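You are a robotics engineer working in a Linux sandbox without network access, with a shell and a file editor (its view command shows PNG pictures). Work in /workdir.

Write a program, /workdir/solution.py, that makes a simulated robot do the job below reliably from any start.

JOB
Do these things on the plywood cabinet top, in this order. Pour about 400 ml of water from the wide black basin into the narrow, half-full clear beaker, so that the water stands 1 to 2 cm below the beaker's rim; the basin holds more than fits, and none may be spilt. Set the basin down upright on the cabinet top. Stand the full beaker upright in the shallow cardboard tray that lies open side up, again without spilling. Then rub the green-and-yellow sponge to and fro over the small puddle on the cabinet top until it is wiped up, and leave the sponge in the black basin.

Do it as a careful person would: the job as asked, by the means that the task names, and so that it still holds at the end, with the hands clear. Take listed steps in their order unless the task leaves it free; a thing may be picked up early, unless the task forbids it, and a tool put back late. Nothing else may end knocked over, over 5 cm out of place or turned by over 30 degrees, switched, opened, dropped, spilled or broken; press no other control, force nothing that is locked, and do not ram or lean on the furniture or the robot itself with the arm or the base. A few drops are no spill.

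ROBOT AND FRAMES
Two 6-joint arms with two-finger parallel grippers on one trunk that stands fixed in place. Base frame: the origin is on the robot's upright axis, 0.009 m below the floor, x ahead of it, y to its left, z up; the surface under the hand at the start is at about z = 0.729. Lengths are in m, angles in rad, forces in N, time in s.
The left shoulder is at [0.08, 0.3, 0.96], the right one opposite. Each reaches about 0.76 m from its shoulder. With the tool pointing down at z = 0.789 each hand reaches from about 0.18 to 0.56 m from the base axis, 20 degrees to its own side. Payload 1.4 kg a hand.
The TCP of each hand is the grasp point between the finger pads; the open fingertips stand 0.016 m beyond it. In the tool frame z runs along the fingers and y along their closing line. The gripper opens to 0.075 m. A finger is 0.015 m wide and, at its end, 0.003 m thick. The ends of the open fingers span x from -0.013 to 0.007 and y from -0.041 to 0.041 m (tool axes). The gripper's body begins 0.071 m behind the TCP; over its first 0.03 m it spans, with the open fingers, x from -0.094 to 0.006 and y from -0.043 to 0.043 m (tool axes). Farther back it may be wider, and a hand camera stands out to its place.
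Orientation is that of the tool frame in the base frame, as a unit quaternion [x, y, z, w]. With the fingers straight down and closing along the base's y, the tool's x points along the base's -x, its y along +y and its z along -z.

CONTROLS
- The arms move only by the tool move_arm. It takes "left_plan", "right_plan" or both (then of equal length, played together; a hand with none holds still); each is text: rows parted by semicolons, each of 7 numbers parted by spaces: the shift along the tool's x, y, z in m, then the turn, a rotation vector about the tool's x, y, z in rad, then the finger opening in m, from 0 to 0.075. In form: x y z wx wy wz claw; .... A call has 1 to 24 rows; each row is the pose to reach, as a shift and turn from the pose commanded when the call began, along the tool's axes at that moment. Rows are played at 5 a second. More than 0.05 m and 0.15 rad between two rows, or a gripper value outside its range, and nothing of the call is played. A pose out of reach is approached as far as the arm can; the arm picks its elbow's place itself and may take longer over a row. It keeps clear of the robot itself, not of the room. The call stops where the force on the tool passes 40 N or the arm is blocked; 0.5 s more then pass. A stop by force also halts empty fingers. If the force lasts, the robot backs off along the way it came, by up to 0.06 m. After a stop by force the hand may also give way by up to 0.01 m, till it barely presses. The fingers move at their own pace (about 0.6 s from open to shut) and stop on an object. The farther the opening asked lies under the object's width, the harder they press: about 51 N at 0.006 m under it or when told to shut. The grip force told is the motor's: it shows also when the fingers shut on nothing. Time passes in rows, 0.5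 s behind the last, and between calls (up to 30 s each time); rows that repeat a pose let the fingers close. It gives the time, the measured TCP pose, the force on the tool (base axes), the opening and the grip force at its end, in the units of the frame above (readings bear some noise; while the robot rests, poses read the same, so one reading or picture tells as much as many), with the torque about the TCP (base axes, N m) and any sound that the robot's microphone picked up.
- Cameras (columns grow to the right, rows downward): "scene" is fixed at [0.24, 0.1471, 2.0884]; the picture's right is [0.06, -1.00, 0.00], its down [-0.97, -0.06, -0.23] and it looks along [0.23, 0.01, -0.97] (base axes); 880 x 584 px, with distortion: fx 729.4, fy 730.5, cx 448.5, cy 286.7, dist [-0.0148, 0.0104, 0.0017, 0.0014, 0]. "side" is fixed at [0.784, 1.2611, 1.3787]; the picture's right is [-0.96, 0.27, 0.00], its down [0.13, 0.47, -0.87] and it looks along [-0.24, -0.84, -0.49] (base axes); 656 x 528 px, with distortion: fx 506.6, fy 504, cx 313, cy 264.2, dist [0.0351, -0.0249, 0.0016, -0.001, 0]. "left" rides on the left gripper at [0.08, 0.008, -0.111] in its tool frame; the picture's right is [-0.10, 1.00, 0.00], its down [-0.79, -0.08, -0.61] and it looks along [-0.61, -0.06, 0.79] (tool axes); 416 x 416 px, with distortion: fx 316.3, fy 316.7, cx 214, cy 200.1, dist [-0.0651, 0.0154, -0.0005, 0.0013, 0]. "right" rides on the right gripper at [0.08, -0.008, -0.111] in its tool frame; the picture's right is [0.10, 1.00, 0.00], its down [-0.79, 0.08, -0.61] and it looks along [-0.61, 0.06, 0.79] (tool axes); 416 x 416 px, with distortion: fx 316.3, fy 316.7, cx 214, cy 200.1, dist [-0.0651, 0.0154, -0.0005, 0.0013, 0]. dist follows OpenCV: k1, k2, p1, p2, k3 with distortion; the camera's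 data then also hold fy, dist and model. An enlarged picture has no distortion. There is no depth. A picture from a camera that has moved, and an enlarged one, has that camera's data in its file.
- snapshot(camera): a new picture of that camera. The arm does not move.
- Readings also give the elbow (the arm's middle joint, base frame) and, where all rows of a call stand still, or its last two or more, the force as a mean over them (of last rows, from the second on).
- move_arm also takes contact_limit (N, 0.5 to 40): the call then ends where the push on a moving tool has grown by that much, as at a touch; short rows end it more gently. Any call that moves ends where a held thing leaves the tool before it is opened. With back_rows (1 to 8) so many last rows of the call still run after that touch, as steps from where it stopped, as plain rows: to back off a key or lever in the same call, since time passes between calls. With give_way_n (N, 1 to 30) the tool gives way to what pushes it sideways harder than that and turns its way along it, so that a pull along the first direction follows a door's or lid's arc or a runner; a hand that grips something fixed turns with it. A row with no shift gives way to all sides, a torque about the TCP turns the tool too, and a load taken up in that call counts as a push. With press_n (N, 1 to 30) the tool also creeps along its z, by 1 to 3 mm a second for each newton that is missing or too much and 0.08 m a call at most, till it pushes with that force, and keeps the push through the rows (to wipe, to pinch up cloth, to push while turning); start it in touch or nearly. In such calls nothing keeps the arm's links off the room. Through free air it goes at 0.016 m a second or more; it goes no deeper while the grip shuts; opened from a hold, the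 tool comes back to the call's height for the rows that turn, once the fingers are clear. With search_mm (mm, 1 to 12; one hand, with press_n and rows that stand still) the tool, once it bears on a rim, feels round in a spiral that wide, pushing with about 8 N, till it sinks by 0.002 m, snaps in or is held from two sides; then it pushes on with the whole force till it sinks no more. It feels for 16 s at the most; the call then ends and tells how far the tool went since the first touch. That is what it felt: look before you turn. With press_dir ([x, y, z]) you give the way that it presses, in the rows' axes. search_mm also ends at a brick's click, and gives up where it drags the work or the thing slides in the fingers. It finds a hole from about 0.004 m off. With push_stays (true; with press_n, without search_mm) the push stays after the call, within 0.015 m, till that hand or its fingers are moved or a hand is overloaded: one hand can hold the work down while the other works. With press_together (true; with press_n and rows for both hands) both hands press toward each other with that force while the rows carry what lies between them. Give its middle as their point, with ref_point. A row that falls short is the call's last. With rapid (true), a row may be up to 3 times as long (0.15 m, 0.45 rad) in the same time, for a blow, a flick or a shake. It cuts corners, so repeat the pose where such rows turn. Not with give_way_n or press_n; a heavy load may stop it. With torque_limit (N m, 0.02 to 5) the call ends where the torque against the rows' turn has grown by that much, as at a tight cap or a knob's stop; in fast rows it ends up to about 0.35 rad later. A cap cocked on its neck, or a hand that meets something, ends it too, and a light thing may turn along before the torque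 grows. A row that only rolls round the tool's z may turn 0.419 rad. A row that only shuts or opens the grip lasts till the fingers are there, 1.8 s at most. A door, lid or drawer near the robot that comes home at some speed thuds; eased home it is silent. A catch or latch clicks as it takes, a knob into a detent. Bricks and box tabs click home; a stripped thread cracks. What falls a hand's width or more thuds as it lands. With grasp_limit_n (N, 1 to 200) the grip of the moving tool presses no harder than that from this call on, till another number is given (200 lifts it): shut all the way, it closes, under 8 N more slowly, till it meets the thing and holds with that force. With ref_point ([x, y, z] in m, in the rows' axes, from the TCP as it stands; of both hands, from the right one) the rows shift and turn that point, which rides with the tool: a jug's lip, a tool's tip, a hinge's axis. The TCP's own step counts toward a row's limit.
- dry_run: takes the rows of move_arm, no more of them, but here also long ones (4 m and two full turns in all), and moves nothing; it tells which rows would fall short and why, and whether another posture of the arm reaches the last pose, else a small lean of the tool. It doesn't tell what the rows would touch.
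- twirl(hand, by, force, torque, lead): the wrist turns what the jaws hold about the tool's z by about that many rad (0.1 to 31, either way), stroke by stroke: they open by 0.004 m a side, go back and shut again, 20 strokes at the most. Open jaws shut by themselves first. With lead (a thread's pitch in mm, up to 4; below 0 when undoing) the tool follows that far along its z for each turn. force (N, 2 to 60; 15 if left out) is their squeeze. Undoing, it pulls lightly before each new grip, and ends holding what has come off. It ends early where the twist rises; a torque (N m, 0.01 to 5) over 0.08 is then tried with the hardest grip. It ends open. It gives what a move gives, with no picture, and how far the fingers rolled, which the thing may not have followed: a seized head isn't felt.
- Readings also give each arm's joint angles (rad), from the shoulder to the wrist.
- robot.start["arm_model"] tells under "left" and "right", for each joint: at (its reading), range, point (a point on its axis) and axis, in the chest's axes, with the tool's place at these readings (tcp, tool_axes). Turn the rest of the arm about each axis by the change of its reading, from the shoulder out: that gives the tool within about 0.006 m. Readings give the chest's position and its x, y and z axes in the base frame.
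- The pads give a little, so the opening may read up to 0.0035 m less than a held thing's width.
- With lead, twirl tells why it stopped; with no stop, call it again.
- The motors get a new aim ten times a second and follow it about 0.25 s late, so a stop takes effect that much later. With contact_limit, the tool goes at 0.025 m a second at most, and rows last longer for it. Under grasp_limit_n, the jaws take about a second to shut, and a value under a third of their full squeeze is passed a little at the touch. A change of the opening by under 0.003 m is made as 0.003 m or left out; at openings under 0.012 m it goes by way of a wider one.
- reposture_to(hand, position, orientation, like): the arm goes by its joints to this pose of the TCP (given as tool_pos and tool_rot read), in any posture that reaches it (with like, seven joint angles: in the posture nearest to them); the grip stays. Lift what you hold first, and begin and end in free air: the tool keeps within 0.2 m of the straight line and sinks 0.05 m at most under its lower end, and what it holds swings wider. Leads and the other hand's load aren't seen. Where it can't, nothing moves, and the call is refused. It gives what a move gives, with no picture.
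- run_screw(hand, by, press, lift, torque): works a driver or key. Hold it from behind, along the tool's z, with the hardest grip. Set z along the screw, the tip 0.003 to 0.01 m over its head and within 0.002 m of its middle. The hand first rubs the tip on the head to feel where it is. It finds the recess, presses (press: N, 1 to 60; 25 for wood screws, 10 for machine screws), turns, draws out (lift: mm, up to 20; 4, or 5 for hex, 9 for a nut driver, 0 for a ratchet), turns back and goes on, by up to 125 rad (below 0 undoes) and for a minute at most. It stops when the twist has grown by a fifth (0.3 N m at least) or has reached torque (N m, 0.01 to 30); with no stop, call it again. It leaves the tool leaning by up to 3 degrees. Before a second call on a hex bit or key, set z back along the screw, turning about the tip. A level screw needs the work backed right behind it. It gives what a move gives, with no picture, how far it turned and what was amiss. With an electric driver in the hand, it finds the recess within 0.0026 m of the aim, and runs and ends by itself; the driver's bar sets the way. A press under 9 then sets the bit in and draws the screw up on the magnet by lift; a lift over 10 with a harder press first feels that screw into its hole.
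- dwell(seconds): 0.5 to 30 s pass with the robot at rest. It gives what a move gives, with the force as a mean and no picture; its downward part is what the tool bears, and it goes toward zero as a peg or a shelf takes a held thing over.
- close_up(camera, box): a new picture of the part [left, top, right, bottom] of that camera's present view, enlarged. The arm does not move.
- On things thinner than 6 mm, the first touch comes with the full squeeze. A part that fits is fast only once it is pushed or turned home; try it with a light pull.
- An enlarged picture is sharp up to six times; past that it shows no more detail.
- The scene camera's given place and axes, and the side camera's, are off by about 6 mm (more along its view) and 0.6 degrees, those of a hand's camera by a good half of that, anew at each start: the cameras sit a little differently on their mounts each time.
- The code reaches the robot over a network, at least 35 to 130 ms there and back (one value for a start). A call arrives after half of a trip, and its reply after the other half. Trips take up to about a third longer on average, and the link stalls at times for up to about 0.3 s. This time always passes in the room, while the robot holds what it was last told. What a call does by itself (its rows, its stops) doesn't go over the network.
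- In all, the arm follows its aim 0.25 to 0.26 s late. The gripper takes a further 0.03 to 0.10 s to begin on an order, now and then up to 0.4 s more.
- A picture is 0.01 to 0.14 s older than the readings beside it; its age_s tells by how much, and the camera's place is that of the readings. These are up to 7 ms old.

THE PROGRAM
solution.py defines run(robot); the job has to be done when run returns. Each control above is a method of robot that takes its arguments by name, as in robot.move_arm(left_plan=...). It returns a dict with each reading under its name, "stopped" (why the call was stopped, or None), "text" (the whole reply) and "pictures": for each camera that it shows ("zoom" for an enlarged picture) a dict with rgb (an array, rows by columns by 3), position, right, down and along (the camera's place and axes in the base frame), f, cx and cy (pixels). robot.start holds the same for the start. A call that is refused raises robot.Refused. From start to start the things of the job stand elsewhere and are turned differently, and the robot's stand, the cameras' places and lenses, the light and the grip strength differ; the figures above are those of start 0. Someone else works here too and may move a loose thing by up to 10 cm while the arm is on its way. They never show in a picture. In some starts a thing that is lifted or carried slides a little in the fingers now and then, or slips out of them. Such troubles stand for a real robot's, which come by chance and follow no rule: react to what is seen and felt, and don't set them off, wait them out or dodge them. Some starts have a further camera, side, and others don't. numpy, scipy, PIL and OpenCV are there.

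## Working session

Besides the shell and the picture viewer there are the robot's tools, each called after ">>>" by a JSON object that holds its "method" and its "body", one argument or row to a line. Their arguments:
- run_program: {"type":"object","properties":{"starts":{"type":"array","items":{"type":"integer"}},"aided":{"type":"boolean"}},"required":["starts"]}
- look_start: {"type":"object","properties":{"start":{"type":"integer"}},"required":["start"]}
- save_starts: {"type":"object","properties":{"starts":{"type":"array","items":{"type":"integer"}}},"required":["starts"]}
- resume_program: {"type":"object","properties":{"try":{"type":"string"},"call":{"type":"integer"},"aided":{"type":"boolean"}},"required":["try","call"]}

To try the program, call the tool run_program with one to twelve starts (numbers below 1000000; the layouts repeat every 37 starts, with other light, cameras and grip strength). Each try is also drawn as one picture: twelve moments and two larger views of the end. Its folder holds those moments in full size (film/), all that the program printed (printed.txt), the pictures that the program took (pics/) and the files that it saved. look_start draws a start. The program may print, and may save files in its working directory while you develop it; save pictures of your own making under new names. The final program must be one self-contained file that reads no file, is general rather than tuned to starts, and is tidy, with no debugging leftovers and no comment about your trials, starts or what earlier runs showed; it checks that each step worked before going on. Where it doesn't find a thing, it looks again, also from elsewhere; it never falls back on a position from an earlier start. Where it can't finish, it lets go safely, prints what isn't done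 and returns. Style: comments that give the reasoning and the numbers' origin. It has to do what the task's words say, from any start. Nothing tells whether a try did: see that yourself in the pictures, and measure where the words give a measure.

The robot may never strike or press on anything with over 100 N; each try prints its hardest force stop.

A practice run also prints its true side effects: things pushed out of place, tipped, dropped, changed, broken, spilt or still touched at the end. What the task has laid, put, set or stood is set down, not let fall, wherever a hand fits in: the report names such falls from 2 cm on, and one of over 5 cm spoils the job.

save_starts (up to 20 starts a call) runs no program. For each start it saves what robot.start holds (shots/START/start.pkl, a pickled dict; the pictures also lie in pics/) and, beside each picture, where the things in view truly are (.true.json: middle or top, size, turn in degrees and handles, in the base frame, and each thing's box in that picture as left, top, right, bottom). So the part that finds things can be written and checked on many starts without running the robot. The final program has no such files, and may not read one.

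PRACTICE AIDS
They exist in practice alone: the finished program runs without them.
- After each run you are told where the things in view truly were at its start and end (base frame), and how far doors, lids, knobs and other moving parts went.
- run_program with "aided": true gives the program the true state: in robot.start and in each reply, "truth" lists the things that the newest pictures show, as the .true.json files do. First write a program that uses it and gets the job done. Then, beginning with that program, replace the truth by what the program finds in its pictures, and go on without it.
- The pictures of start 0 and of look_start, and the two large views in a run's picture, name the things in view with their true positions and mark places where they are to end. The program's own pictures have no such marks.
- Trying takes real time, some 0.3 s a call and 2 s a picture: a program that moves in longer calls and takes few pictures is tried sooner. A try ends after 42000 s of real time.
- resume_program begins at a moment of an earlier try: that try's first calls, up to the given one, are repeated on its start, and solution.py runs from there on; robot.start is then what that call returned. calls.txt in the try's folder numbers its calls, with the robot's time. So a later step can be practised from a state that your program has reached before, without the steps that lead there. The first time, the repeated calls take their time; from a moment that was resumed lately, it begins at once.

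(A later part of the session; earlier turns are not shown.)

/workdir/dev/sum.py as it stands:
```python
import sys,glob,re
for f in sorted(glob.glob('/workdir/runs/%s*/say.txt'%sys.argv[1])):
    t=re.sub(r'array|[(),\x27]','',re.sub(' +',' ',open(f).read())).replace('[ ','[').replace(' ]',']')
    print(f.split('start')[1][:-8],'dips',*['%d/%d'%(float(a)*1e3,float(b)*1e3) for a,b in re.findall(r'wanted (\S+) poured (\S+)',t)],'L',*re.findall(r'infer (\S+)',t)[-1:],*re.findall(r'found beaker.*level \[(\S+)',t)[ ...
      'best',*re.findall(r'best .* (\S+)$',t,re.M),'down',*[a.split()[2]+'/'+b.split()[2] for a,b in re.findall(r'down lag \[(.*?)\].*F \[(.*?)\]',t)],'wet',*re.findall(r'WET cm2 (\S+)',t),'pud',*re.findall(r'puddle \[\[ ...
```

>>> {"method": "run_program", "body": {
  "starts": [33,42,53,58],
  "aided": true
}}

```text
start 33: the program ran to its end; ended at 266 s after 190 calls; force stops 0; side effects: none; picture: runs/025_start33/film.png
truly, at the start (base frame, m): black plastic basin middle [0.695, 0.074, 0.783], turned 171.0 degrees; milky plastic beaker middle [0.51, -0.04, 0.799], turned 113.0 degrees; plywood cabinet top top [0.725, 0.218, 0.729], turned -90.0 degrees; hollow top [0.477, -0.312, 0.732], turned 86.0 degrees; sponge middle [0.475, 0.172, 0.745]; near left corner tab middle [0.359, 0.261, 0.739], turned to 0.0 degrees (shut 92.0, open 0.0); far end wall middle [0.319, -0.301, 0.747], turned to 89.2 degrees (shut 90.0, open 0.0); near left corner tab middle [0.36, 0.259, 0.735], turned to -0.0 degrees (shut 92.0, open 0.0); near left corner tab middle [0.358, 0.259, 0.732], turned to -0.0 degrees (shut 92.0, open 0.0); near left corner tab middle [0.355, 0.262, 0.73], turned to 0.0 degrees (shut 92.0, open 0.0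); upturned empty lid middle [0.477, -0.312, 0.731], turned 86.0 degrees; near end wall middle [0.349, 0.387, 0.74], turned to -8.5 degrees (shut 90.0, open 0.0); near end wall middle [0.349, 0.384, 0.735], turned to 0.0 degrees (shut 90.0, open 0.0); near end wall middle [0.35, 0.385, 0.732], turned to 0.0 degrees (shut 90.0, open 0.0); near end wall middle [0.347, 0.388, 0.73], turned to 0.0 degrees (shut 90.0, open 0.0); far right corner tab middle [0.323, -0.199, 0.747], turned to 89.2 degrees (shut 92.0, open 0.0)
truly, at the end (base frame, m): black plastic basin middle [0.698, 0.072, 0.783], turned 170.0 degrees; milky plastic beaker middle [0.554, -0.284, 0.803], turned 84.0 degrees; plywood cabinet top top [0.725, 0.218, 0.729], turned -90.0 degrees; hollow top [0.477, -0.312, 0.732], turned 86.0 degrees; sponge middle [0.703, 0.069, 0.749]; near right corner tab middle [0.346, 0.513, 0.739], turned to 0.0 degrees (shut 92.0, open 0.0); near left corner tab middle [0.34, 0.598, 0.75], turned to 0.0 degrees (shut 92.0, open 0.0); near right corner tab middle [0.344, 0.51, 0.735], turned to -0.0 degrees (shut 92.0, open 0.0); near right corner tab middle [0.348, 0.511, 0.732], turned to -0.0 degrees (shut 92.0, open 0.0); near right corner tab middle [0.345, 0.514, 0.73], turned to 0.0 degrees (shut 92.0, open 0.0); near end wall middle [0.349, 0.387, 0.74], turned to -8.5 degrees (shut 90.0, open 0.0); near end wall middle [0.349, 0.384, 0.735], turned to 0.0 degrees (shut 90.0, open 0.0); near end wall middle [0.347, 0.388, 0.73], turned to 0.0 degrees (shut 90.0, open 0.0); near end wall middle [0.35, 0.385, 0.732], turned to 0.0 degrees (shut 90.0, open 0.0); far end wall middle [0.319, -0.301, 0.747], turned to 89.2 degrees (shut 90.0, open 0.0); left side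 wall middle [0.469, -0.428, 0.749], turned to 82.4 degrees (shut 90.0, open 0.0)
truly, parts that move: near left corner tab turns from 92 (shut) to 0 (open) degrees: 0 at the start, 0 to 0 on the way, 0 at the end; far end wall turns from 90 (shut) to 0 (open) degrees: 89.2 at the start, -46 to 89.2 on the way, 89.2 at the end; near left corner tab turns from 92 (shut) to 0 (open) degrees: -0 at the start, -0 to -0 on the way, -0 at the end; near left corner tab turns from 92 (shut) to 0 (open) degrees: -0 at the start, -0 to -0 on the way, -0 at the end; near left corner tab turns from 92 (shut) to 0 (open) degrees: 0 at the start, 0 to 0 on the way, 0 at the end; near end wall turns from 90 (shut) to 0 (open) degrees: -8.5 at the start, -8.5 to -8.5 on the way, -8.5 at the end; near end wall turns from 90 (shut) to 0 (open) degrees: 0 at the start, 0 to 0 on the way, 0 at the end; near end wall turns from 90 (shut) to 0 (open) degrees: 0 at the start, 0 to 0 on the way, 0 at the end
All steps are done.

start 42: the program ran to its end; ended at 301 s after 217 calls; force stops 0; side effects: none; picture: runs/025_start42/film.png
truly, at the start (base frame, m): black plastic basin middle [0.673, 0.13, 0.774], turned -99.0 degrees; milky plastic beaker middle [0.457, -0.045, 0.791], turned -128.0 degrees; plywood cabinet top top [0.696, 0.206, 0.721], turned -96.0 degrees; hollow top [0.426, -0.295, 0.724], turned 95.0 degrees; sponge middle [0.523, 0.16, 0.737]; upturned empty lid middle [0.426, -0.295, 0.723], turned 95.0 degrees; near left corner tab middle [0.336, 0.285, 0.731], turned to 0.0 degrees (shut 92.0, open 0.0); near left corner tab middle [0.337, 0.283, 0.726], turned to -0.0 degrees (shut 92.0, open 0.0); near left corner tab middle [0.335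, 0.283, 0.724], turned to -0.0 degrees (shut 92.0, open 0.0); near left corner tab middle [0.332, 0.287, 0.722], turned to 0.0 degrees (shut 92.0, open 0.0); left side wall middle [0.435, -0.41, 0.741], turned to 82.4 degrees (shut 90.0, open 0.0); right side wall middle [0.416, -0.179, 0.74], turned to 82.4 degrees (shut 90.0, open 0.0); left side wall middle [0.502, 0.276, 0.731], turned to -8.5 degrees (shut 90.0, open 0.0); far end wall middle [0.268, -0.307, 0.739], turned to 89.2 degrees (shut 90.0, open 0.0); left side wall middle [0.503, 0.275, 0.726], turned to -0.0 degrees (shut 90.0, open 0.0); left side wall middle [0.498, 0.276, 0.722], turned to -0.0 degrees (shut 90.0, open 0.0)
truly, at the end (base frame, m): black plastic basin middle [0.672, 0.13, 0.774], turned -97.0 degrees; milky plastic beaker middle [0.495, -0.254, 0.795], turned -153.0 degrees; plywood cabinet top top [0.696, 0.206, 0.721], turned -96.0 degrees; hollow top [0.426, -0.295, 0.724], turned 95.0 degrees; sponge middle [0.679, 0.129, 0.741]; near right corner tab middle [0.347, 0.537, 0.731], turned to 0.0 degrees (shut 92.0, open 0.0); near right corner tab middle [0.345, 0.535, 0.726], turned to -0.0 degrees (shut 92.0, open 0.0); near right corner tab middle [0.346, 0.538, 0.722], turned to 0.0 degrees (shut 92.0, open 0.0); near end wall middle [0.339, 0.411, 0.731], turned to -8.5 degrees (shut 90.0, open 0.0); near left corner tab middle [0.349, 0.622, 0.741], turned to 0.0 degrees (shut 92.0, open 0.0); near end wall middle [0.338, 0.409, 0.726], turned to 0.0 degrees (shut 90.0, open 0.0); near left corner tab middle [0.341, 0.631, 0.735], turned to -0.0 degrees (shut 92.0, open 0.0); near end wall middle [0.336, 0.413, 0.722], turned to 0.0 degrees (shut 90.0, open 0.0); far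 end wall middle [0.268, -0.307, 0.739], turned to 89.2 degrees (shut 90.0, open 0.0); left side wall middle [0.435, -0.411, 0.741], turned to 82.4 degrees (shut 90.0, open 0.0); near left corner tab middle [0.336, 0.285, 0.731], turned to 0.0 degrees (shut 92.0, open 0.0)
truly, parts that move: near left corner tab turns from 92 (shut) to 0 (open) degrees: 0 at the start, 0 to 0 on the way, 0 at the end; near left corner tab turns from 92 (shut) to 0 (open) degrees: -0 at the start, -0 to -0 on the way, -0 at the end; near left corner tab turns from 92 (shut) to 0 (open) degrees: -0 at the start, -0 to -0 on the way, -0 at the end; near left corner tab turns from 92 (shut) to 0 (open) degrees: 0 at the start, 0 to 0 on the way, 0 at the end; left side wall turns from 90 (shut) to 0 (open) degrees: 82.4 at the start, 82.4 to 82.4 on the way, 82.4 at the end; right side wall turns from 90 (shut) to 0 (open) degrees: 82.4 at the start, 82.4 to 89.5 on the way, 89.5 at the end; left side wall turns from 90 (shut) to 0 (open) degrees: -8.5 at the start, -8.5 to -8.5 on the way, -8.5 at the end; far end wall turns from 90 (shut) to 0 (open) degrees: 89.2 at the start, -46 to 89.2 on the way, 89.2 at the end
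All steps are done.

start 53: the program ran to its end; ended at 268 s after 193 calls; force stops 0; side effects: none; picture: runs/025_start53/film.png
truly, at the start (base frame, m): black plastic basin middle [0.648, 0.071, 0.77], turned 87.0 degrees; milky plastic beaker middle [0.478, -0.016, 0.786], turned 99.0 degrees; plywood cabinet top top [0.659, 0.238, 0.716], turned -89.0 degrees; hollow top [0.497, -0.287, 0.72], turned 89.0 degrees; sponge middle [0.407, 0.181, 0.733]; far end wall middle [0.339, -0.283, 0.735], turned to 89.2 degrees (shut 90.0, open 0.0); left side wall middle [0.458, 0.285, 0.727], turned to -8.5 degrees (shut 90.0, open 0.0); left side wall middle [0.459, 0.284, 0.722], turned to -0.0 degrees (shut 90.0, open 0.0); left side wall middle [0.458, 0.281, 0.72], turned to -0.0 degrees (shut 90.0, open 0.0); far left corner tab middle [0.334, -0.386, 0.735], turned to 89.2 degrees (shut 92.0, open 0.0); near left corner tab middle [0.292, 0.274, 0.727], turned to 0.0 degrees (shut 92.0, open 0.0); upturned empty lid middle [0.497, -0.287, 0.719], turned 89.0 degrees; far right corner tab middle [0.339, -0.18, 0.735], turned to 89.2 degrees (shut 92.0, open 0.0); flat tray blank middle [0.449, 0.412, 0.724], turned 94.0 degrees; left side wall middle [0.494, -0.404, 0.736], turned to 82.4 degrees (shut 90.0, open 0.0); near end wall middle [0.28, 0.4, 0.727], turned to -8.5 degrees (shut 90.0, open 0.0)
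truly, at the end (base frame, m): black plastic basin middle [0.668, 0.229, 0.77], turned 93.0 degrees; milky plastic beaker middle [0.561, -0.269, 0.79], turned 60.0 degrees; plywood cabinet top top [0.659, 0.238, 0.716], turned -89.0 degrees; hollow top [0.497, -0.287, 0.72], turned 88.0 degrees; sponge middle [0.671, 0.223, 0.737]; near right corner tab middle [0.274, 0.526, 0.727], turned to 0.0 degrees (shut 92.0, open 0.0); near left corner tab middle [0.266, 0.61, 0.737], turned to 0.0 degrees (shut 92.0, open 0.0); far left corner tab middle [0.334, -0.386, 0.737], turned to 89.2 degrees (shut 92.0, open 0.0); near end wall middle [0.28, 0.4, 0.727], turned to -8.5 degrees (shut 90.0, open 0.0); right side wall middle [0.44, 0.54, 0.727], turned to -8.5 degrees (shut 90.0, open 0.0); left side wall middle [0.44, 0.61, 0.737], turned to -6.2 degrees (shut 90.0, open 0.0); left side wall middle [0.44, 0.609, 0.733], turned to -0.0 degrees (shut 90.0, open 0.0); left side wall middle [0.43, 0.611, 0.726], turned to -0.0 degrees (shut 90.0, open 0.0); near end wall middle [0.26, 0.735, 0.733], turned to -0.0 degrees (shut 90.0, open 0.0); near end wall middle [0.263, 0.74, 0.737], turned to -6.2 degrees (shut 90.0, open 0.0); left side wall middle [0.428, 0.61, 0.72], turned to -0.0 degrees (shut 90.0, open 0.0)
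truly, parts that move: far end wall turns from 90 (shut) to 0 (open) degrees: 89.2 at the start, -46 to 89.2 on the way, 89.2 at the end; left side wall turns from 90 (shut) to 0 (open) degrees: -8.5 at the start, -8.5 to -8.5 on the way, -8.5 at the end; left side wall turns from 90 (shut) to 0 (open) degrees: -0 at the start, -0 to -0 on the way, -0 at the end; left side wall turns from 90 (shut) to 0 (open) degrees: -0 at the start, -0 to -0 on the way, 0 at the end; far left corner tab turns from 92 (shut) to 0 (open) degrees: 89.2 at the start, -46 to 89.2 on the way, 89.2 at the end; near left corner tab turns from 92 (shut) to 0 (open) degrees: 0 at the start, 0 to 89.2 on the way, 0 at the end; far right corner tab turns from 92 (shut) to 0 (open) degrees: 89.2 at the start, 89.2 to 89.2 on the way, 89.2 at the end; left side wall turns from 90 (shut) to 0 (open) degrees: 82.4 at the start, 82.4 to 82.4 on the way, 82.4 at the end
All steps are done.

start 58: the program ran to its end; ended at 361 s after 281 calls; force stops 0; side effects: sponge was laid on the spill, not wiped over it; picture: runs/025_start58/film.png
truly, at the start (base frame, m): black plastic basin middle [0.577, 0.189, 0.771], turned 34.0 degrees; milky plastic beaker middle [0.459, 0.004, 0.787], turned -92.0 degrees; plywood cabinet top top [0.667, 0.257, 0.717], turned -92.0 degrees; hollow top [0.402, -0.226, 0.721], turned 167.0 degrees; sponge middle [0.396, 0.217, 0.734]; far end wall middle [0.368, -0.381, 0.737], turned to 89.2 degrees (shut 90.0, open 0.0); left side wall middle [0.469, 0.313, 0.728], turned to -8.5 degrees (shut 90.0, open 0.0); left side wall middle [0.47, 0.313, 0.723], turned to -0.0 degrees (shut 90.0, open 0.0); left side wall middle [0.468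, 0.309, 0.721], turned to -0.0 degrees (shut 90.0, open 0.0); upturned empty lid middle [0.402, -0.226, 0.719], turned 167.0 degrees; near left corner tab middle [0.302, 0.311, 0.728], turned to 0.0 degrees (shut 92.0, open 0.0); far left corner tab middle [0.468, -0.406, 0.737], turned to 89.2 degrees (shut 92.0, open 0.0); left side wall middle [0.516, -0.252, 0.738], turned to 82.4 degrees (shut 90.0, open 0.0); right side wall middle [0.289, -0.201, 0.736], turned to 82.4 degrees (shut 90.0, open 0.0); flat tray blank middle [0.466, 0.441, 0.725], turned 91.0 degrees; near end wall middle [0.296, 0.437, 0.728], turned to -8.5 degrees (shut 90.0, open 0.0)
truly, at the end (base frame, m): black plastic basin middle [0.584, 0.188, 0.771], turned 32.0 degrees; milky plastic beaker middle [0.445, -0.16, 0.791], turned -108.0 degrees; plywood cabinet top top [0.667, 0.257, 0.717], turned -92.0 degrees; hollow top [0.402, -0.226, 0.721], turned 167.0 degrees; sponge middle [0.395, 0.218, 0.734]; near right corner tab middle [0.296, 0.563, 0.728], turned to 0.0 degrees (shut 92.0, open 0.0); near end wall middle [0.296, 0.437, 0.728], turned to -8.5 degrees (shut 90.0, open 0.0); near right corner tab middle [0.295, 0.561, 0.723], turned to -0.0 degrees (shut 92.0, open 0.0); near right corner tab middle [0.295, 0.565, 0.718], turned to 0.0 degrees (shut 92.0, open 0.0); near end wall middle [0.296, 0.434, 0.723], turned to 0.0 degrees (shut 90.0, open 0.0); near end wall middle [0.294, 0.438, 0.718], turned to 0.0 degrees (shut 90.0, open 0.0); near left corner tab middle [0.293, 0.648, 0.738], turned to 0.0 degrees (shut 92.0, open 0.0); near left corner tab middle [0.284, 0.656, 0.732], turned to -0.0 degrees (shut 92.0, open 0.0); far end wall middle [0.368, -0.381,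 0.737], turned to 89.2 degrees (shut 90.0, open 0.0); near left corner tab middle [0.302, 0.311, 0.728], turned to 0.0 degrees (shut 92.0, open 0.0); near left corner tab middle [0.304, 0.309, 0.723], turned to -0.0 degrees (shut 92.0, open 0.0)
truly, parts that move: far end wall turns from 90 (shut) to 0 (open) degrees: 89.2 at the start, -46 to 89.2 on the way, 89.2 at the end; left side wall turns from 90 (shut) to 0 (open) degrees: -8.5 at the start, -8.5 to -8.5 on the way, -8.5 at the end; left side wall turns from 90 (shut) to 0 (open) degrees: -0 at the start, -0 to -0 on the way, -0 at the end; left side wall turns from 90 (shut) to 0 (open) degrees: -0 at the start, -0 to -0 on the way, -0 at the end; near left corner tab turns from 92 (shut) to 0 (open) degrees: 0 at the start, 0 to 89.2 on the way, 0 at the end; far left corner tab turns from 92 (shut) to 0 (open) degrees: 89.2 at the start, -46 to 89.2 on the way, -46 at the end; left side wall turns from 90 (shut) to 0 (open) degrees: 82.4 at the start, 82.4 to 82.4 on the way, 82.4 at the end; right side wall turns from 90 (shut) to 0 (open) degrees: 82.4 at the start, -8.5 to 89.5 on the way, 82.4 at the end
Trouble in wiping up the puddle: there is no way to reach the puddle.
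Trouble in wiping up the puddle: there is no way to reach the puddle.
Trouble in wiping up the puddle: there is no way to reach the puddle.
Trouble in wiping up the puddle: there is no way to reach the puddle.
Trouble in wiping up the puddle: there is no way to reach the puddle.
Not done: wiping up the puddle, leaving the sponge in the basin.
```

```bash
cd /workdir/dev; python3 sum.py 025; grep -E "puddle|best" ../runs/025_start58/say.txt | head -40; ls ../runs/025_start58
```

```text
33 dips 253/199 210/205 L 124.5 124.8 best 0.69 1.06 0.98 1.1 1.0 0.3 down 4.3/3.3 0.8/2. wet 0.0 pud ('0.97', '0.84') STOPPED stopped in row 2 left ha
42 dips 255/156 160/214 43/45 L 125.3 125.5 best 0.77 1.07 0.98 0.88 1.0 0.35 down 1.3/1.8 0.7/2.5 wet 0.0 pud ('1.0', '0.62') STOPPED stopped in row 2 left ha
53 dips 257/237 177/190 L 126.5 127.5 best 0.78 1.07 0.98 1.1 1.0 0.44 down 1.5/1.2 6./4.9 wet 0.0 pud ('0.95', '0.9')
58 dips 255/200 212/184 L 121.8 105.3 best 0.78 1.05 0.98 1.1 -0.15 1.1 -0.15 1.1 -0.15 1.1 -0.15 1.1 -0.15 down 8.4/5.5 0.4/3.3 wet pud ('0.88', '0.8') STOPPED stopped in row 2 left ha TROUBLE there is no way to reach the puddle STOPPED stopped in row 2 left ha TROUBLE there is no way to reach the puddle STOPPED stopped in row 1 left ha STOPPED stopped in row 2 left ha TROUBLE there is no way to reach the puddle STOPPED stopped in row 2 left ha TROUBLE there is no way to reach the puddle TROUBLE there is no way to reach the puddle
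[40 60s] puddle [([0.64, 0.43], 0.88), ([0.76, 0.42], 0.82)]
[40 60s] best pick up the basin and pour from it 0.78
[40 60s] best watch the beaker 1.05
[115 160s] best carry the beaker 0.98
[155 204s] puddle [([0.64, 0.43], 0.87), ([0.76, 0.42], 0.8)]
[155 204s] best pick up the sponge 1.1
[165 221s] best reach the puddle -0.15
[165 221s] TROUBLE there is no way to reach the puddle
[181 236s] puddle [([0.64, 0.43], 0.88), ([0.76, 0.42], 0.8)]
[181 236s] best pick up the sponge 1.1
[191 251s] best reach the puddle -0.15
[191 251s] TROUBLE there is no way to reach the puddle
[207 267s] puddle [([0.64, 0.43], 0.88), ([0.76, 0.42], 0.8)]
[207 267s] best pick up the sponge 1.1
[219 284s] best reach the puddle -0.15
[219 284s] TROUBLE there is no way to reach the puddle
[235 300s] puddle [([0.64, 0.43], 0.88), ([0.76, 0.42], 0.81)]
[235 300s] best pick up the sponge 1.1
[245 315s] best reach the puddle -0.15
[245 315s] TROUBLE there is no way to reach the puddle
[261 330s] puddle [([0.64, 0.43], 0.88), ([0.76, 0.42], 0.8)]
[261 330s] best pick up the sponge 1.1
[271 346s] best reach the puddle -0.15
[271 346s] TROUBLE there is no way to reach the puddle
calls.txt
film
film.png
log.pkl
pics
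printed.txt
say.txt
solution.py
```

```bash
cd /workdir/dev; cat src/70_job.py
```

```text
# ----------------------------------------------------------------------- job

# The middle of the 1 to 2 cm asked for, and the level from which no more is poured.
FULL_LEVEL, FULL_ENOUGH = BEAKER.height - 0.015, BEAKER.height - 0.0185
TRIES = 5


class Job:
    """The steps of the job. Each begins by looking, so that it can be taken again."""

    def __init__(self, robot):
        self.rig = Rig(robot)
        self.overview = None
        self.places = {}            # where each vessel stands
        self.water = None           # litres in both vessels together
        self.level = BEAKER.height / 2
        self.hold = None            # the vessel in a hand
        self.mishap = None          # the vessel that was in a hand when a step last failed
        self.basin_goal = None
        self.sponge = None          # where it was picked up
        self.sponge_grip = None     # the tool's pose in the sponge's frame, while it is held
        self.puddle = None          # its outline
        self.unwiped = None         # the map of the top before wiping
        self.rubbed = False
        self.not_done = []

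    def calibrate(self):
        calibrate(self.rig)

    # ---- finding things

    def seek(self, what, spot):
        """What `spot` finds in the newest overview, or in another, or with the hands' cameras."""
        for look_again in (scene_overview, hand_overview, None):
            found = spot(self.overview)
            if found is not None:
                return found
            if look_again:
                self.overview = look_again(self.rig)
        raise Trouble(f"the {what} is not to be seen")

    def look_round(self):
        """A new overview with the arms out of the way; returns the edges round each vessel."""
        self.rig.park()
        self.overview = scene_overview(self.rig)
        edges = {}
        for vessel in (BASIN, BEAKER):
            self.places[vessel], edges[vessel] = self.find_vessel(vessel)
        return edges

    def find_vessel(self, vessel):
        """Where it stands upright, and the edges of the picture that shows it."""
        def spot(overview):
            middle, fit = (spot_basin(overview) if vessel is BASIN
                           else spot_beaker(overview, self.level))
            if fit < 0.3:
                return None
            rough = pose([*middle, self.rig.top])
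            for view in [self.rig.look("scene", vessel.outline(rough, 0.025))] + overview.tiles:
                edges = Edges(view, apply(rough, vessel.height * UP))
                place, support = fit_rim(edges, vessel, rough, [0.02, 0.02, 0])
                if support > 0.4:
                    DBG('vessel', locals())
                    return place, edges
            return None
        return self.seek(vessel.name, spot)

    def confirm(self, vessel, arm):
        """Look whether the vessel still stands there, since someone may have moved it."""
        place = self.places[vessel]
        for name, rise in (("scene", 0), (arm.side, 0.006)):
            edges = Edges(self.rig.look(name, vessel.outline(place, 0.025)),
                          apply(place, vessel.height * UP))
            found = place
            for _ in range(2):      # a rim just beyond the first search fits only in part
                found, support = fit_rim(edges, vessel, found, [0.012, 0.012, rise])
            DBG('stands', locals())
            if support > 0.45 and apart(found, place)[0] < 0.02:        # the plans' clearance
                self.places[vessel] = pose([*found[:2, 3], place[2, 3]], place[:3, :3])
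                return self.places[vessel]
        raise Trouble(f"the {vessel.name} is no longer where it was")

    def find_tray(self, last=None):
        def spot(overview):
            place, fit = spot_tray(overview, self.places[BEAKER], last)
            DBG('tray', locals())
            return place if fit > 0.25 else None
        return self.seek("tray", spot)

    def find_sponge(self):
        grid = Grid(WORK_LOW, WORK_HIGH, 0.001)
        return self.seek("sponge", lambda overview: spot_sponge(overview, grid, self.rig.top))

    def sight_puddle(self, overview):
        """Its outline. A puddle stays put, so if spilt water blurs it, the last sight holds."""
        outline, clear = spot_puddle(Map(overview, 0, 0.0015, BEAKER.outline(self.places[BEAKER])))
        if clear > 0.77:        # a knot in the wood comes to 0.7
            self.puddle = outline
        return self.puddle

    # ---- taking up and setting down the vessels

    def best_side(self, arm, vessel, grip, place):
        """The vessel's frame at that place, spun so that the arm best reaches the grip; rated."""
        other, rated = BEAKER if vessel is BASIN else BASIN, []
        for angle in np.arange(-80, 81, 8) * DEG:
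            spun = pose(place[:3, 3], rz(arm.bearing(place[:3, 3]) + angle))
            tools = spun @ grip, raised(spun @ grip, 0.07)
            gap = other.gap(self.places[other], arm.balls(*tools))
            rated.append((merit(arm.margin(*tools), gap) * (1 - 0.05 * abs(angle)), spun))
        return max(rated, key=RATING)

    def best_spot(self, arm, vessel, grip, spots):
        sides = [(rating, *self.best_side(arm, vessel, grip, spot)) for rating, spot in spots]
        return max(((rating * score, spun) for rating, score, spun in sides), key=RATING)

    def plan_carry(self, arm, vessel, spots):
        """The grip, and the vessel's frame as it stands and on the best of the rated spots."""
        plans = []
        for pitch in np.arange(30, 66, 5) * DEG:
            grip = vessel.pinch(pitch, arm.sign)
            start = self.best_side(arm, vessel, grip, self.places[vessel])
            end = self.best_spot(arm, vessel, grip, spots)
            # Steeper fingers reach deeper down the wall, flatter ones farther out.
            plans.append((min(start[0], end[0]) * (1.5 - pitch), (grip, start[1], end[1])))
        return best_of(plans, f"carry the {vessel.name}")

    def take(self, arm, vessel, place, grip):
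        self.places[vessel], arm.claw = place, PINCH_OPEN
        arm.reach_out(raised(place @ grip, 0.07))
        arm.settle(1)
        place = self.confirm(vessel, arm)
        stop = arm.move(place @ grip, step=0.012, ease=True)
        if stop or apart(arm.now(), arm.aim)[0] > 0.018:
            raise Trouble(f"the fingers didn't get down round the {vessel.name}'s wall")
        arm.settle()
        DBG('at', locals())
        if apart(self.confirm(vessel, arm), place)[0] > 0.01:
            raise Trouble(f"the {vessel.name} has been moved from under the fingers")
        for opening in (0.02, 0.012, 0.0):      # by degrees: a snap would jolt water over the rim
            arm.grip(opening)
        DBG('at', locals())
        in_beaker = BEAKER.litres_at(self.level)
        litres = in_beaker if vessel is BEAKER else self.water - in_beaker
        hold = Hold(arm, vessel, place, grip, litres)
        if not hold.firm():
            raise Trouble(f"the fingers missed the {vessel.name}")
        self.hold = hold
        hold.lift(0.02)
        return hold

    # ---- pouring

    def read_water(self, edges):
        """How much there is in all; read once, while no drops hang on the walls."""
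        level, clear = fit_level(edges[BEAKER], self.places[BEAKER], 0.4 * BEAKER.height)
        water = (BEAKER.litres_at(level)
                 + BASIN.litres_at(basin_depth(edges[BASIN].view, self.places[BASIN])))
        if clear < 0.3 or level > FULL_ENOUGH or water < BEAKER.litres_at(FULL_LEVEL):
            raise Trouble("the water's levels don't show")
        self.level, self.water = level, water

    def basin_spot(self, arm):
        """Bare wood near the basin's place, clear of the later work, where a hand reaches in."""
        basin, sponge = self.places[BASIN], self.find_sponge()
        flat = Map(self.overview, 0, solid=BASIN.outline(basin, 0.012))
        nearest = ndimage.distance_transform_edt(~flat.seen, return_indices=True)[1]

        def away(point):
            return norm(flat.grid.xy - point[:2], axis=-1)

        wood = flat.plywood()[tuple(nearest)] | (away(basin[:3, 3]) < BASIN.foot + 0.006)
        room = flat.depth_in(wood) - BASIN.foot
        cost = (0.3 * away(basin[:3, 3]) + (room < 0) + 5 * np.maximum(0.015 - room, 0)
                + 2 * np.maximum(away(arm.shoulder) - 0.61, 0)
                + 3 * np.maximum(0.2 - away(self.places[BEAKER][:3, 3]), 0)
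                + 3 * np.maximum(0.19 - away(sponge[:3, 3]), 0))
        if self.sight_puddle(self.overview) is not None:
            cost += 5 * np.maximum(0.19 - away(self.puddle.mean(0)), 0)
        return pose([*flat.peak(-cost)[0], self.rig.top])

    def plan_pour(self, arm, litres, spot):
        """The grip, the basin's frame as it stands and as it is set down, and how it is tipped."""
        basin, beaker = self.places[BASIN], self.places[BEAKER]
        tilts = np.linspace(BASIN.brim_tilt(litres) - SHY_OF_BRIM,
                            BASIN.brim_tilt(self.water - BEAKER.litres_at(FULL_LEVEL)) + 9 * DEG, 3)
        plans = []
        for pitch in np.arange(40, 66, 5) * DEG:
            grip, pours = BASIN.pinch(pitch, arm.sign), []
            for across, lip in itertools.product(range(30, 151, 10), range(90, 136, 15)):
                spout = Spout(beaker, arm.bearing(beaker[:3, 3]) - across * DEG, -lip * DEG)
                tools = [place @ grip for place in (spout.beside(), *map(spout.tilted, tilts))]
                passing = [BASIN.balls(blend(end, spout.beside(), share))
                           for end in (basin, spot) for share in (0.4, 0.7)]
                gap = BEAKER.gap(beaker, np.concatenate([arm.balls(*tools), *passing]))
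                detour = apart(basin, spout.beside())[0]
                pours.append((merit(arm.margin(*tools) - 0.1, gap) * (1 - 0.3 * detour), spout))
            parts = [self.best_side(arm, BASIN, grip, place) for place in (basin, spot)]
            ratings, choices = zip(*parts, max(pours, key=RATING))
            plans.append((min(ratings) * (1.5 - pitch), (grip, *choices)))
        return best_of(plans, "pick up the basin and pour from it")

    def plan_watch(self, eye, spout, busy):
        """A pose in which the free hand's camera sees the beaker, above its own fingertips."""
        rated = []
        for side, spin, distance in itertools.product(
                np.array([-70, -50, -30, 0, 30, 50, 70]) * DEG, np.arange(-90, 91, 15) * DEG,
                (0.36, 0.42)):
            R = rz(spout.way + np.pi + side) @ ry(35 * DEG) @ np.eye(3)[[2, 0, 1]] @ rz(spin)
            camera = pose(apply(spout.beaker, 0.13 * UP) - distance * R[:, 2], R @ rx(-13 * DEG))
            tool = camera @ inv(eye.mount)
            balls = eye.balls(tool)
            height = (balls[:, 2] - balls[:, 3]).min() - self.rig.top
            gap = min(clearance(balls, busy), height - TRAY_WALL)
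            rated.append((merit(eye.margin(tool), gap, 0.06)
                          * (1 + 0.1 * abs(side) - 0.05 * abs(spin)), tool))
        return best_of(rated, "watch the beaker")

    def read_level(self, eye):
        """The water's height in the beaker, measured from the rim in the same picture."""
        beaker = self.places[BEAKER]
        for name in (eye.side, eye.side, "scene"):
            edges = Edges(self.rig.look(name, BEAKER.outline(beaker, 0.02)),
                          apply(beaker, BEAKER.height * UP))
            place, support = fit_rim(edges, BEAKER, beaker, [0.01, 0.01, 0.008])
            level, clear = fit_level(edges, place, self.level - 0.006)
            DBG('read', locals())
            if support > 0.45 and clear > 0.4:
                self.level = level
                return BEAKER.litres_at(level)
            self.rig.call("dwell", seconds=1.5)
        raise Trouble("the beaker's rim and water don't show where they were")

    def pour(self):
        arm, eye = self.rig.left, self.rig.right
        edges = self.look_round()
        if self.water is None:
            self.read_water(edges)
        litres = self.water - BEAKER.litres_at(self.level)
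        grip, origin, self.basin_goal, spout = self.plan_pour(arm, litres, self.basin_spot(arm))
        places = [spout.tilted(tilt * DEG) for tilt in (25, 45, 65)]
        busy = [np.r_[arm.balls(place @ grip), BASIN.balls(place)] for place in places]
        watch = self.plan_watch(eye, spout, np.concatenate(busy))
        DBG('plan', locals())
        eye.claw = WIDE_OPEN
        eye.reach_out(watch)

        hold = self.take(arm, BASIN, origin, grip)
        spout.beaker = self.confirm(BEAKER, eye)
        hold.move(spout.beside())
        arm.settle(1)
        spout.beaker = self.confirm(BEAKER, eye)
        tilt = BASIN.brim_tilt(litres) - SHY_OF_BRIM
        hold.retreat = [spout.tilted(tilt - 5 * DEG, back=0.02), spout.beside()]
        hold.go_to(hold.retreat[0], eye)
        for _ in range(7):
            hold.go_to(spout.tilted(tilt), eye)
            tilt = self.dip(hold, eye, spout, tilt)
            if self.level > FULL_ENOUGH:
                return
        raise Trouble("the beaker doesn't fill")

    def dip(self, hold, eye, spout, tilt):
        """Pour one measure and see what it brought. Returns the tilt to wait at."""
        before = self.read_level(eye)
        if self.level > FULL_ENOUGH:
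            return tilt
        missing = BEAKER.litres_at(FULL_LEVEL) - before
        # The first dip stops well short, and shows how much the basin really holds.
        wanted = 0.62 * missing if missing > 0.24 else missing
        litres, tilts = hold.litres, plan_dip(hold.litres, wanted, tilt)
        hold.play([spout.tilted(tilt) for tilt in tilts[1:]], drain(litres, tilts))
        self.rig.call("dwell", seconds=2.5)      # for the waves to die down
        poured = self.read_level(eye) - before
        # A surplus comes mostly of more water than was seen, else of the soft wrist's stray tilt.
        hold.litres = litres - poured + 0.6 * (poured - wanted)
        self.water = hold.litres + before + poured
        DBG('dip', locals())
        return min(tilts[-1], BASIN.brim_tilt(hold.litres) - SHY_OF_BRIM)

    def set_basin_down(self):
        arm = self.rig.left
        if not self.hold:
            self.look_round()
            grip, origin, self.basin_goal = self.plan_carry(arm, BASIN, [(1, self.basin_spot(arm))])
            self.take(arm, BASIN, origin, grip)
        self.hold.back_off()
        self.hold.move(raised(self.basin_goal, 0.045))
        self.hold.go_to(raised(self.basin_goal, 0.015), self.rig.right)
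        self.hold.set_down(self.basin_goal)
        self.hold = None

    # ---- the beaker into the tray

    def tray_spots(self, tray):
        """Places on the tray's floor, rated: clear of its walls, and where the cabinet bears it."""
        flat = Map(self.overview, 0)
        borne, spots = flat.depth_in(flat.hull(flat.grid.xy[flat.plywood()])), []
        for x, y in itertools.product(np.linspace(-0.03, 0.03, 5), np.linspace(-0.075, 0.075, 9)):
            place = tray @ pose([x, y, 0])
            inside = flat.grid.value(borne, place[None, :2, 3])[0]
            risk = max(0.06 - inside, 0) / 0.04 + np.hypot(x, y)
            spots.append((ramp(room_in_tray(tray, place), 0, 0.05) * np.exp(-risk), place))
        spots = sorted(spots, key=RATING)[-25:]
        return [(rating / spots[-1][0], place) for rating, place in spots]

    def top_up(self, edges):
        """Pour again if the water line has sunk."""
        level, clear = fit_level(edges, self.places[BEAKER], self.level - 0.02)
        if fit_level(edges, self.places[BEAKER], self.level - 0.005)[1] < 0.7 * clear:
            lost = BEAKER.litres_at(self.level) - BEAKER.litres_at(level)
            print(f"The beaker seems to have lost {1000 * lost:.0f} ml.")
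            self.level, self.water = level, self.water - lost
            self.pour()
            self.set_basin_down()
            self.look_round()

    def stand_beaker(self):
        arm, over = self.rig.right, TRAY_WALL + 0.025
        edges = self.look_round()
        if self.mishap is BEAKER:
            self.top_up(edges[BEAKER])
        tray = self.find_tray()
        grip, origin, spot = self.plan_carry(arm, BEAKER, self.tray_spots(tray))
        DBG('plan', locals())
        hold = self.take(arm, BEAKER, origin, grip)
        hold.move(raised(origin, over))
        hold.check_grip()
        for _ in range(3):
            hold.retreat = [raised(spot, over)]
            hold.move(raised(spot, over))
            hold.check_grip()
            tray, _ = spot_tray(scene_overview(self.rig), hold.now(), tray)
            DBG('tray2', locals())
            if room_in_tray(tray, spot) > 0.012:
                break
            spot = best_of([self.best_spot(arm, BEAKER, grip, self.tray_spots(tray))],
                           "follow the tray")
        else:
            raise Trouble("the tray doesn't stay under the beaker")
        hold.move(raised(spot, 0.015))
        hold.set_down(spot)
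        self.hold = None
        self.look_round()
        if room_in_tray(self.find_tray(tray), self.places[BEAKER]) < -0.01:
            raise Trouble("the beaker doesn't stand in the tray")

    # ---- wiping, and the sponge into the basin

    def free_of_vessels(self, arm, *tools):
        balls = arm.balls(*tools)
        gap = min(vessel.gap(place, balls) for vessel, place in self.places.items())
        return merit(arm.margin(*tools), gap)

    def carry_sponge(self, arm, *goals, step):
        """Squeezed to half its width the sponge pushes back with 10 N; that shows it is held."""
        for _ in range(3):
            stop = arm.move(*goals, step=step)
            if stop:    # a sponge that shifts in the fingers is reported as lost, though it stays
                arm.grip(arm.claw)
            if arm.read("grip_force") < 3:
                raise Trouble("the sponge is not in the fingers")
            if not stop:
                return
        raise Trouble(f"the arm with the sponge was stopped: {stop}")

    def take_sponge(self, arm):
        sponge, arm.claw = self.find_sponge(), WIDE_OPEN
        # Across its width, the fingertips 1 cm above the top; pitched, it later reaches farther.
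        grips = [(pitch, pose(0.026 * UP, tool_axes(flip, pitch)))
                 for flip in (0, np.pi) for pitch in np.array([-10, 0, 10, 20]) * DEG]
        back = pose([0.02, 0, -0.09])        # from here the hand's camera sees all of it
        grip = best_of([(self.free_of_vessels(arm, sponge @ grip, sponge @ grip @ back)
                         * (1 + 0.3 * pitch), grip) for pitch, grip in grips], "pick up the sponge")
        arm.reach_out(sponge @ grip @ back)
        arm.settle(1)
        grid = Grid.around(sponge[:2, 3], 0.09, 0.001)
        for name in (arm.side, "scene"):
            seen = spot_sponge(self.rig.look(name), grid, self.rig.top)
            DBG('sponge', locals())
            if (seen is not None and apart(seen, sponge)[0] < 0.012
                    and abs(seen[:3, 0] @ sponge[:3, 1]) < 0.15):
                break
        else:
            raise Trouble("the sponge is no longer where it was")
        sponge[:3, 3] = seen[:3, 3]
        for height, step in ((0.035, 0.02), (0, 0.01)):
            arm.move(raised(sponge @ grip, height), step=step)
            arm.settle(1)
        DBG('at', locals())
        if apart(arm.now(), arm.aim)[0] > 0.012:
            raise Trouble("the fingers didn't get down round the sponge")
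        # The sponge's frame is taken with x toward the gripper's body.
        self.sponge = sponge if grip[1, 1] > 0 else sponge @ HALF_TURN
        self.sponge_grip = inv(self.sponge) @ arm.now()
        arm.grip(0.032)
        self.carry_sponge(arm, raised(arm.aim, 0.05), step=0.015)

    def rub(self, arm, wet, press):
        """To and fro along the fingers' closing line, in lanes that overlap by half and more."""
        plans = []
        for yaw in np.arange(-75, 76, 15) * DEG:
            frame = pose(self.rig.top * UP, rz(yaw))
            spots = wet @ frame[:2, :2]
            # The sponge trails by 2 cm, and only its middle wipes at the ends of a stroke.
            low, high = spots.min(0) - [-0.025, 0.02], spots.max(0) + [-0.025, 0.02]
            lanes = (np.linspace(high[0], low[0], int((high[0] - low[0]) / 0.04) + 2)
                     if high[0] > low[0] else [(low[0] + high[0]) / 2])
            tools = [frame @ pose([x, y, -press]) @ self.sponge_grip
                     for x in lanes for y in [high[1], low[1]] * 2 + [high[1]]]
            plans.append((self.free_of_vessels(arm, *tools) * (1 - 0.3 * abs(yaw)), tools))
        tools = best_of(plans, "reach the puddle")
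        arm.travel(raised(tools[0], 0.05))
        self.carry_sponge(arm, raised(tools[0], 0.04), step=0.02)
        arm.settle(1)
        self.carry_sponge(arm, tools[0], step=0.012)
        self.rubbed = True
        self.carry_sponge(arm, *tools[1:], step=0.025)
        DBG('at', locals())
        self.carry_sponge(arm, raised(tools[-1], 0.1), step=0.02)

    def wipe(self):
        arm = self.rig.left
        if self.rubbed:
            wet = self.find_wet()
        else:
            self.look_round()
            self.unwiped = Map(self.overview, 0, 0.0015)
            wet = self.seek("puddle", self.sight_puddle)
        # The soft arm turns a few millimetres of command below the top into about 4 N.
        for press in (0.005, 0.008, 0.012):
            if len(wet):
                if self.sponge_grip is None:
                    self.take_sponge(arm)
                self.rub(arm, wet, press)
                wet = self.find_wet()
        if len(wet):
            self.not_done.append("wiping up the last of the puddle")

    def find_wet(self):
        self.look_round()
        wet = still_wet(self.puddle, self.unwiped, Map(self.overview, 0, 0.0015))
        DBG('left', locals())
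        return wet

    def stow_sponge(self):
        """Lower it as far into the basin as the hand fits, so that it is set down, not dropped."""
        arm = self.rig.left
        if self.sponge_grip is None:
            if self.sponge_in_basin():
                return
            self.take_sponge(arm)
        basin, plans = self.places[BASIN], []
        corners = SPONGE * list(itertools.product((-0.5, 0.5), (-0.45, 0.45), (0, 1)))
        for yaw, tilt, x, z in itertools.product(
                np.arange(-30, 31, 15) * DEG, np.arange(0, 56, 5) * DEG,
                (-0.012, -0.004, 0.004), np.arange(0.008, 0.05, 0.008)):
            place = pose([x, 0, 0], ry(-tilt)) @ pose(-SPONGE[2] / 2 * UP)
            place = (pose(basin[:3, 3], rz(arm.bearing(basin[:3, 3]) + yaw))
                     @ raised(place, z - apply(place, corners)[:, 2].min()))
            tools = [raised(place, height) @ self.sponge_grip for height in (0, 0.04, 0.135 - z)]
            balls = np.r_[arm.balls(*tools), np.c_[apply(place, corners), np.zeros(8)]]
            rating = merit(arm.margin(*tools), BASIN.gap(basin, balls, hollow=True), 0.007)
            plans.append((rating * np.exp(-15 * (tools[0][2, 3] - self.rig.top)), tools))
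        low, _, high = best_of(plans, "reach into the basin")
        arm.reach_out(high)
        arm.settle(1)
        shift = self.confirm(BASIN, arm) @ inv(basin)
        self.carry_sponge(arm, shift @ low, step=0.012)
        DBG('stow', locals())
        arm.relax()
        arm.grip(0.068)
        self.sponge_grip = None
        arm.move(shift @ high, step=0.015)
        if not self.sponge_in_basin():
            raise Trouble("the sponge doesn't lie in the basin")

    def sponge_in_basin(self):
        self.look_round()
        middle = self.places[BASIN][:2, 3]
        grid = Grid.around(middle, 0.07, 0.002)
        image, seen = self.overview.flatten(grid, self.rig.top + 0.04)
        inside = seen & (norm(grid.xy - middle, axis=-1) < BASIN.inner(0.04))
        yellow = image[..., 1] + 10 > 1.4 * (image[..., 2] + 10)
        DBG('inbasin', locals())
        area = ((green(image) | yellow) & inside).sum() * grid.step ** 2
        return area > 0.2 * SPONGE[0] * SPONGE[1]       # the near wall and the water hide the rest

    # ---- when a step fails

    def put_back(self):
        """Set down what is held where it was taken from."""
        hold, self.hold, left = self.hold, None, self.rig.left
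        if hold:
            self.mishap = hold.vessel
            hold.put_back()
        if self.sponge_grip is not None:
            if left.read("grip_force") > 3:
                left.move(raised(left.aim, max(self.rig.top + 0.18 - left.aim[2, 3], 0)))
                left.travel(raised(self.sponge @ self.sponge_grip, 0.15))
                left.move(self.sponge @ self.sponge_grip, step=0.015)
            self.sponge_grip = None
            left.grip(WIDE_OPEN)

    def clear_hands(self):
        """Open, rise over the vessels' rims, and park."""
        for arm in self.rig.arms.values():
            arm.load = np.zeros(4)
            arm.relax()
            arm.grip(max(arm.claw, PINCH_OPEN))
            arm.move(raised(arm.aim, max(self.rig.top + 0.18 - arm.aim[2, 3], 0)), step=0.02)
        self.rig.park()


def run(robot):
    job = Job(robot)
    steps = [(job.calibrate, "measuring the arms and cameras"),
             (job.pour, "pouring the water"),
             (job.set_basin_down, "setting the basin down"),
             (job.stand_beaker, "standing the beaker in the tray"),
             (job.wipe, "wiping up the puddle"),
             (job.stow_sponge, "leaving the sponge in the basin")]

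    def works(step, words):
        try:
            step()
            return True
        # The last three come of a picture that shows nothing to work on.
        except (Trouble, robot.Refused, ValueError, IndexError, cv2.error) as trouble:
            print(f"Trouble in {words}: {trouble}.")
            DBG('trouble', locals())
            return False

    for done, step in enumerate(steps):
        for _ in range(TRIES):
            if works(*step):
                break
            works(job.put_back, "putting back what is held")
            works(job.clear_hands, "getting the hands clear")
        else:
            job.not_done += [words for _, words in steps[done:]]
            break
    if not 0.01 <= BEAKER.height - job.level <= 0.02:
        job.not_done.append("bringing the water to 1 to 2 cm below the rim")
    print(f"Not done: {', '.join(job.not_done)}." if job.not_done else "All steps are done.")
```

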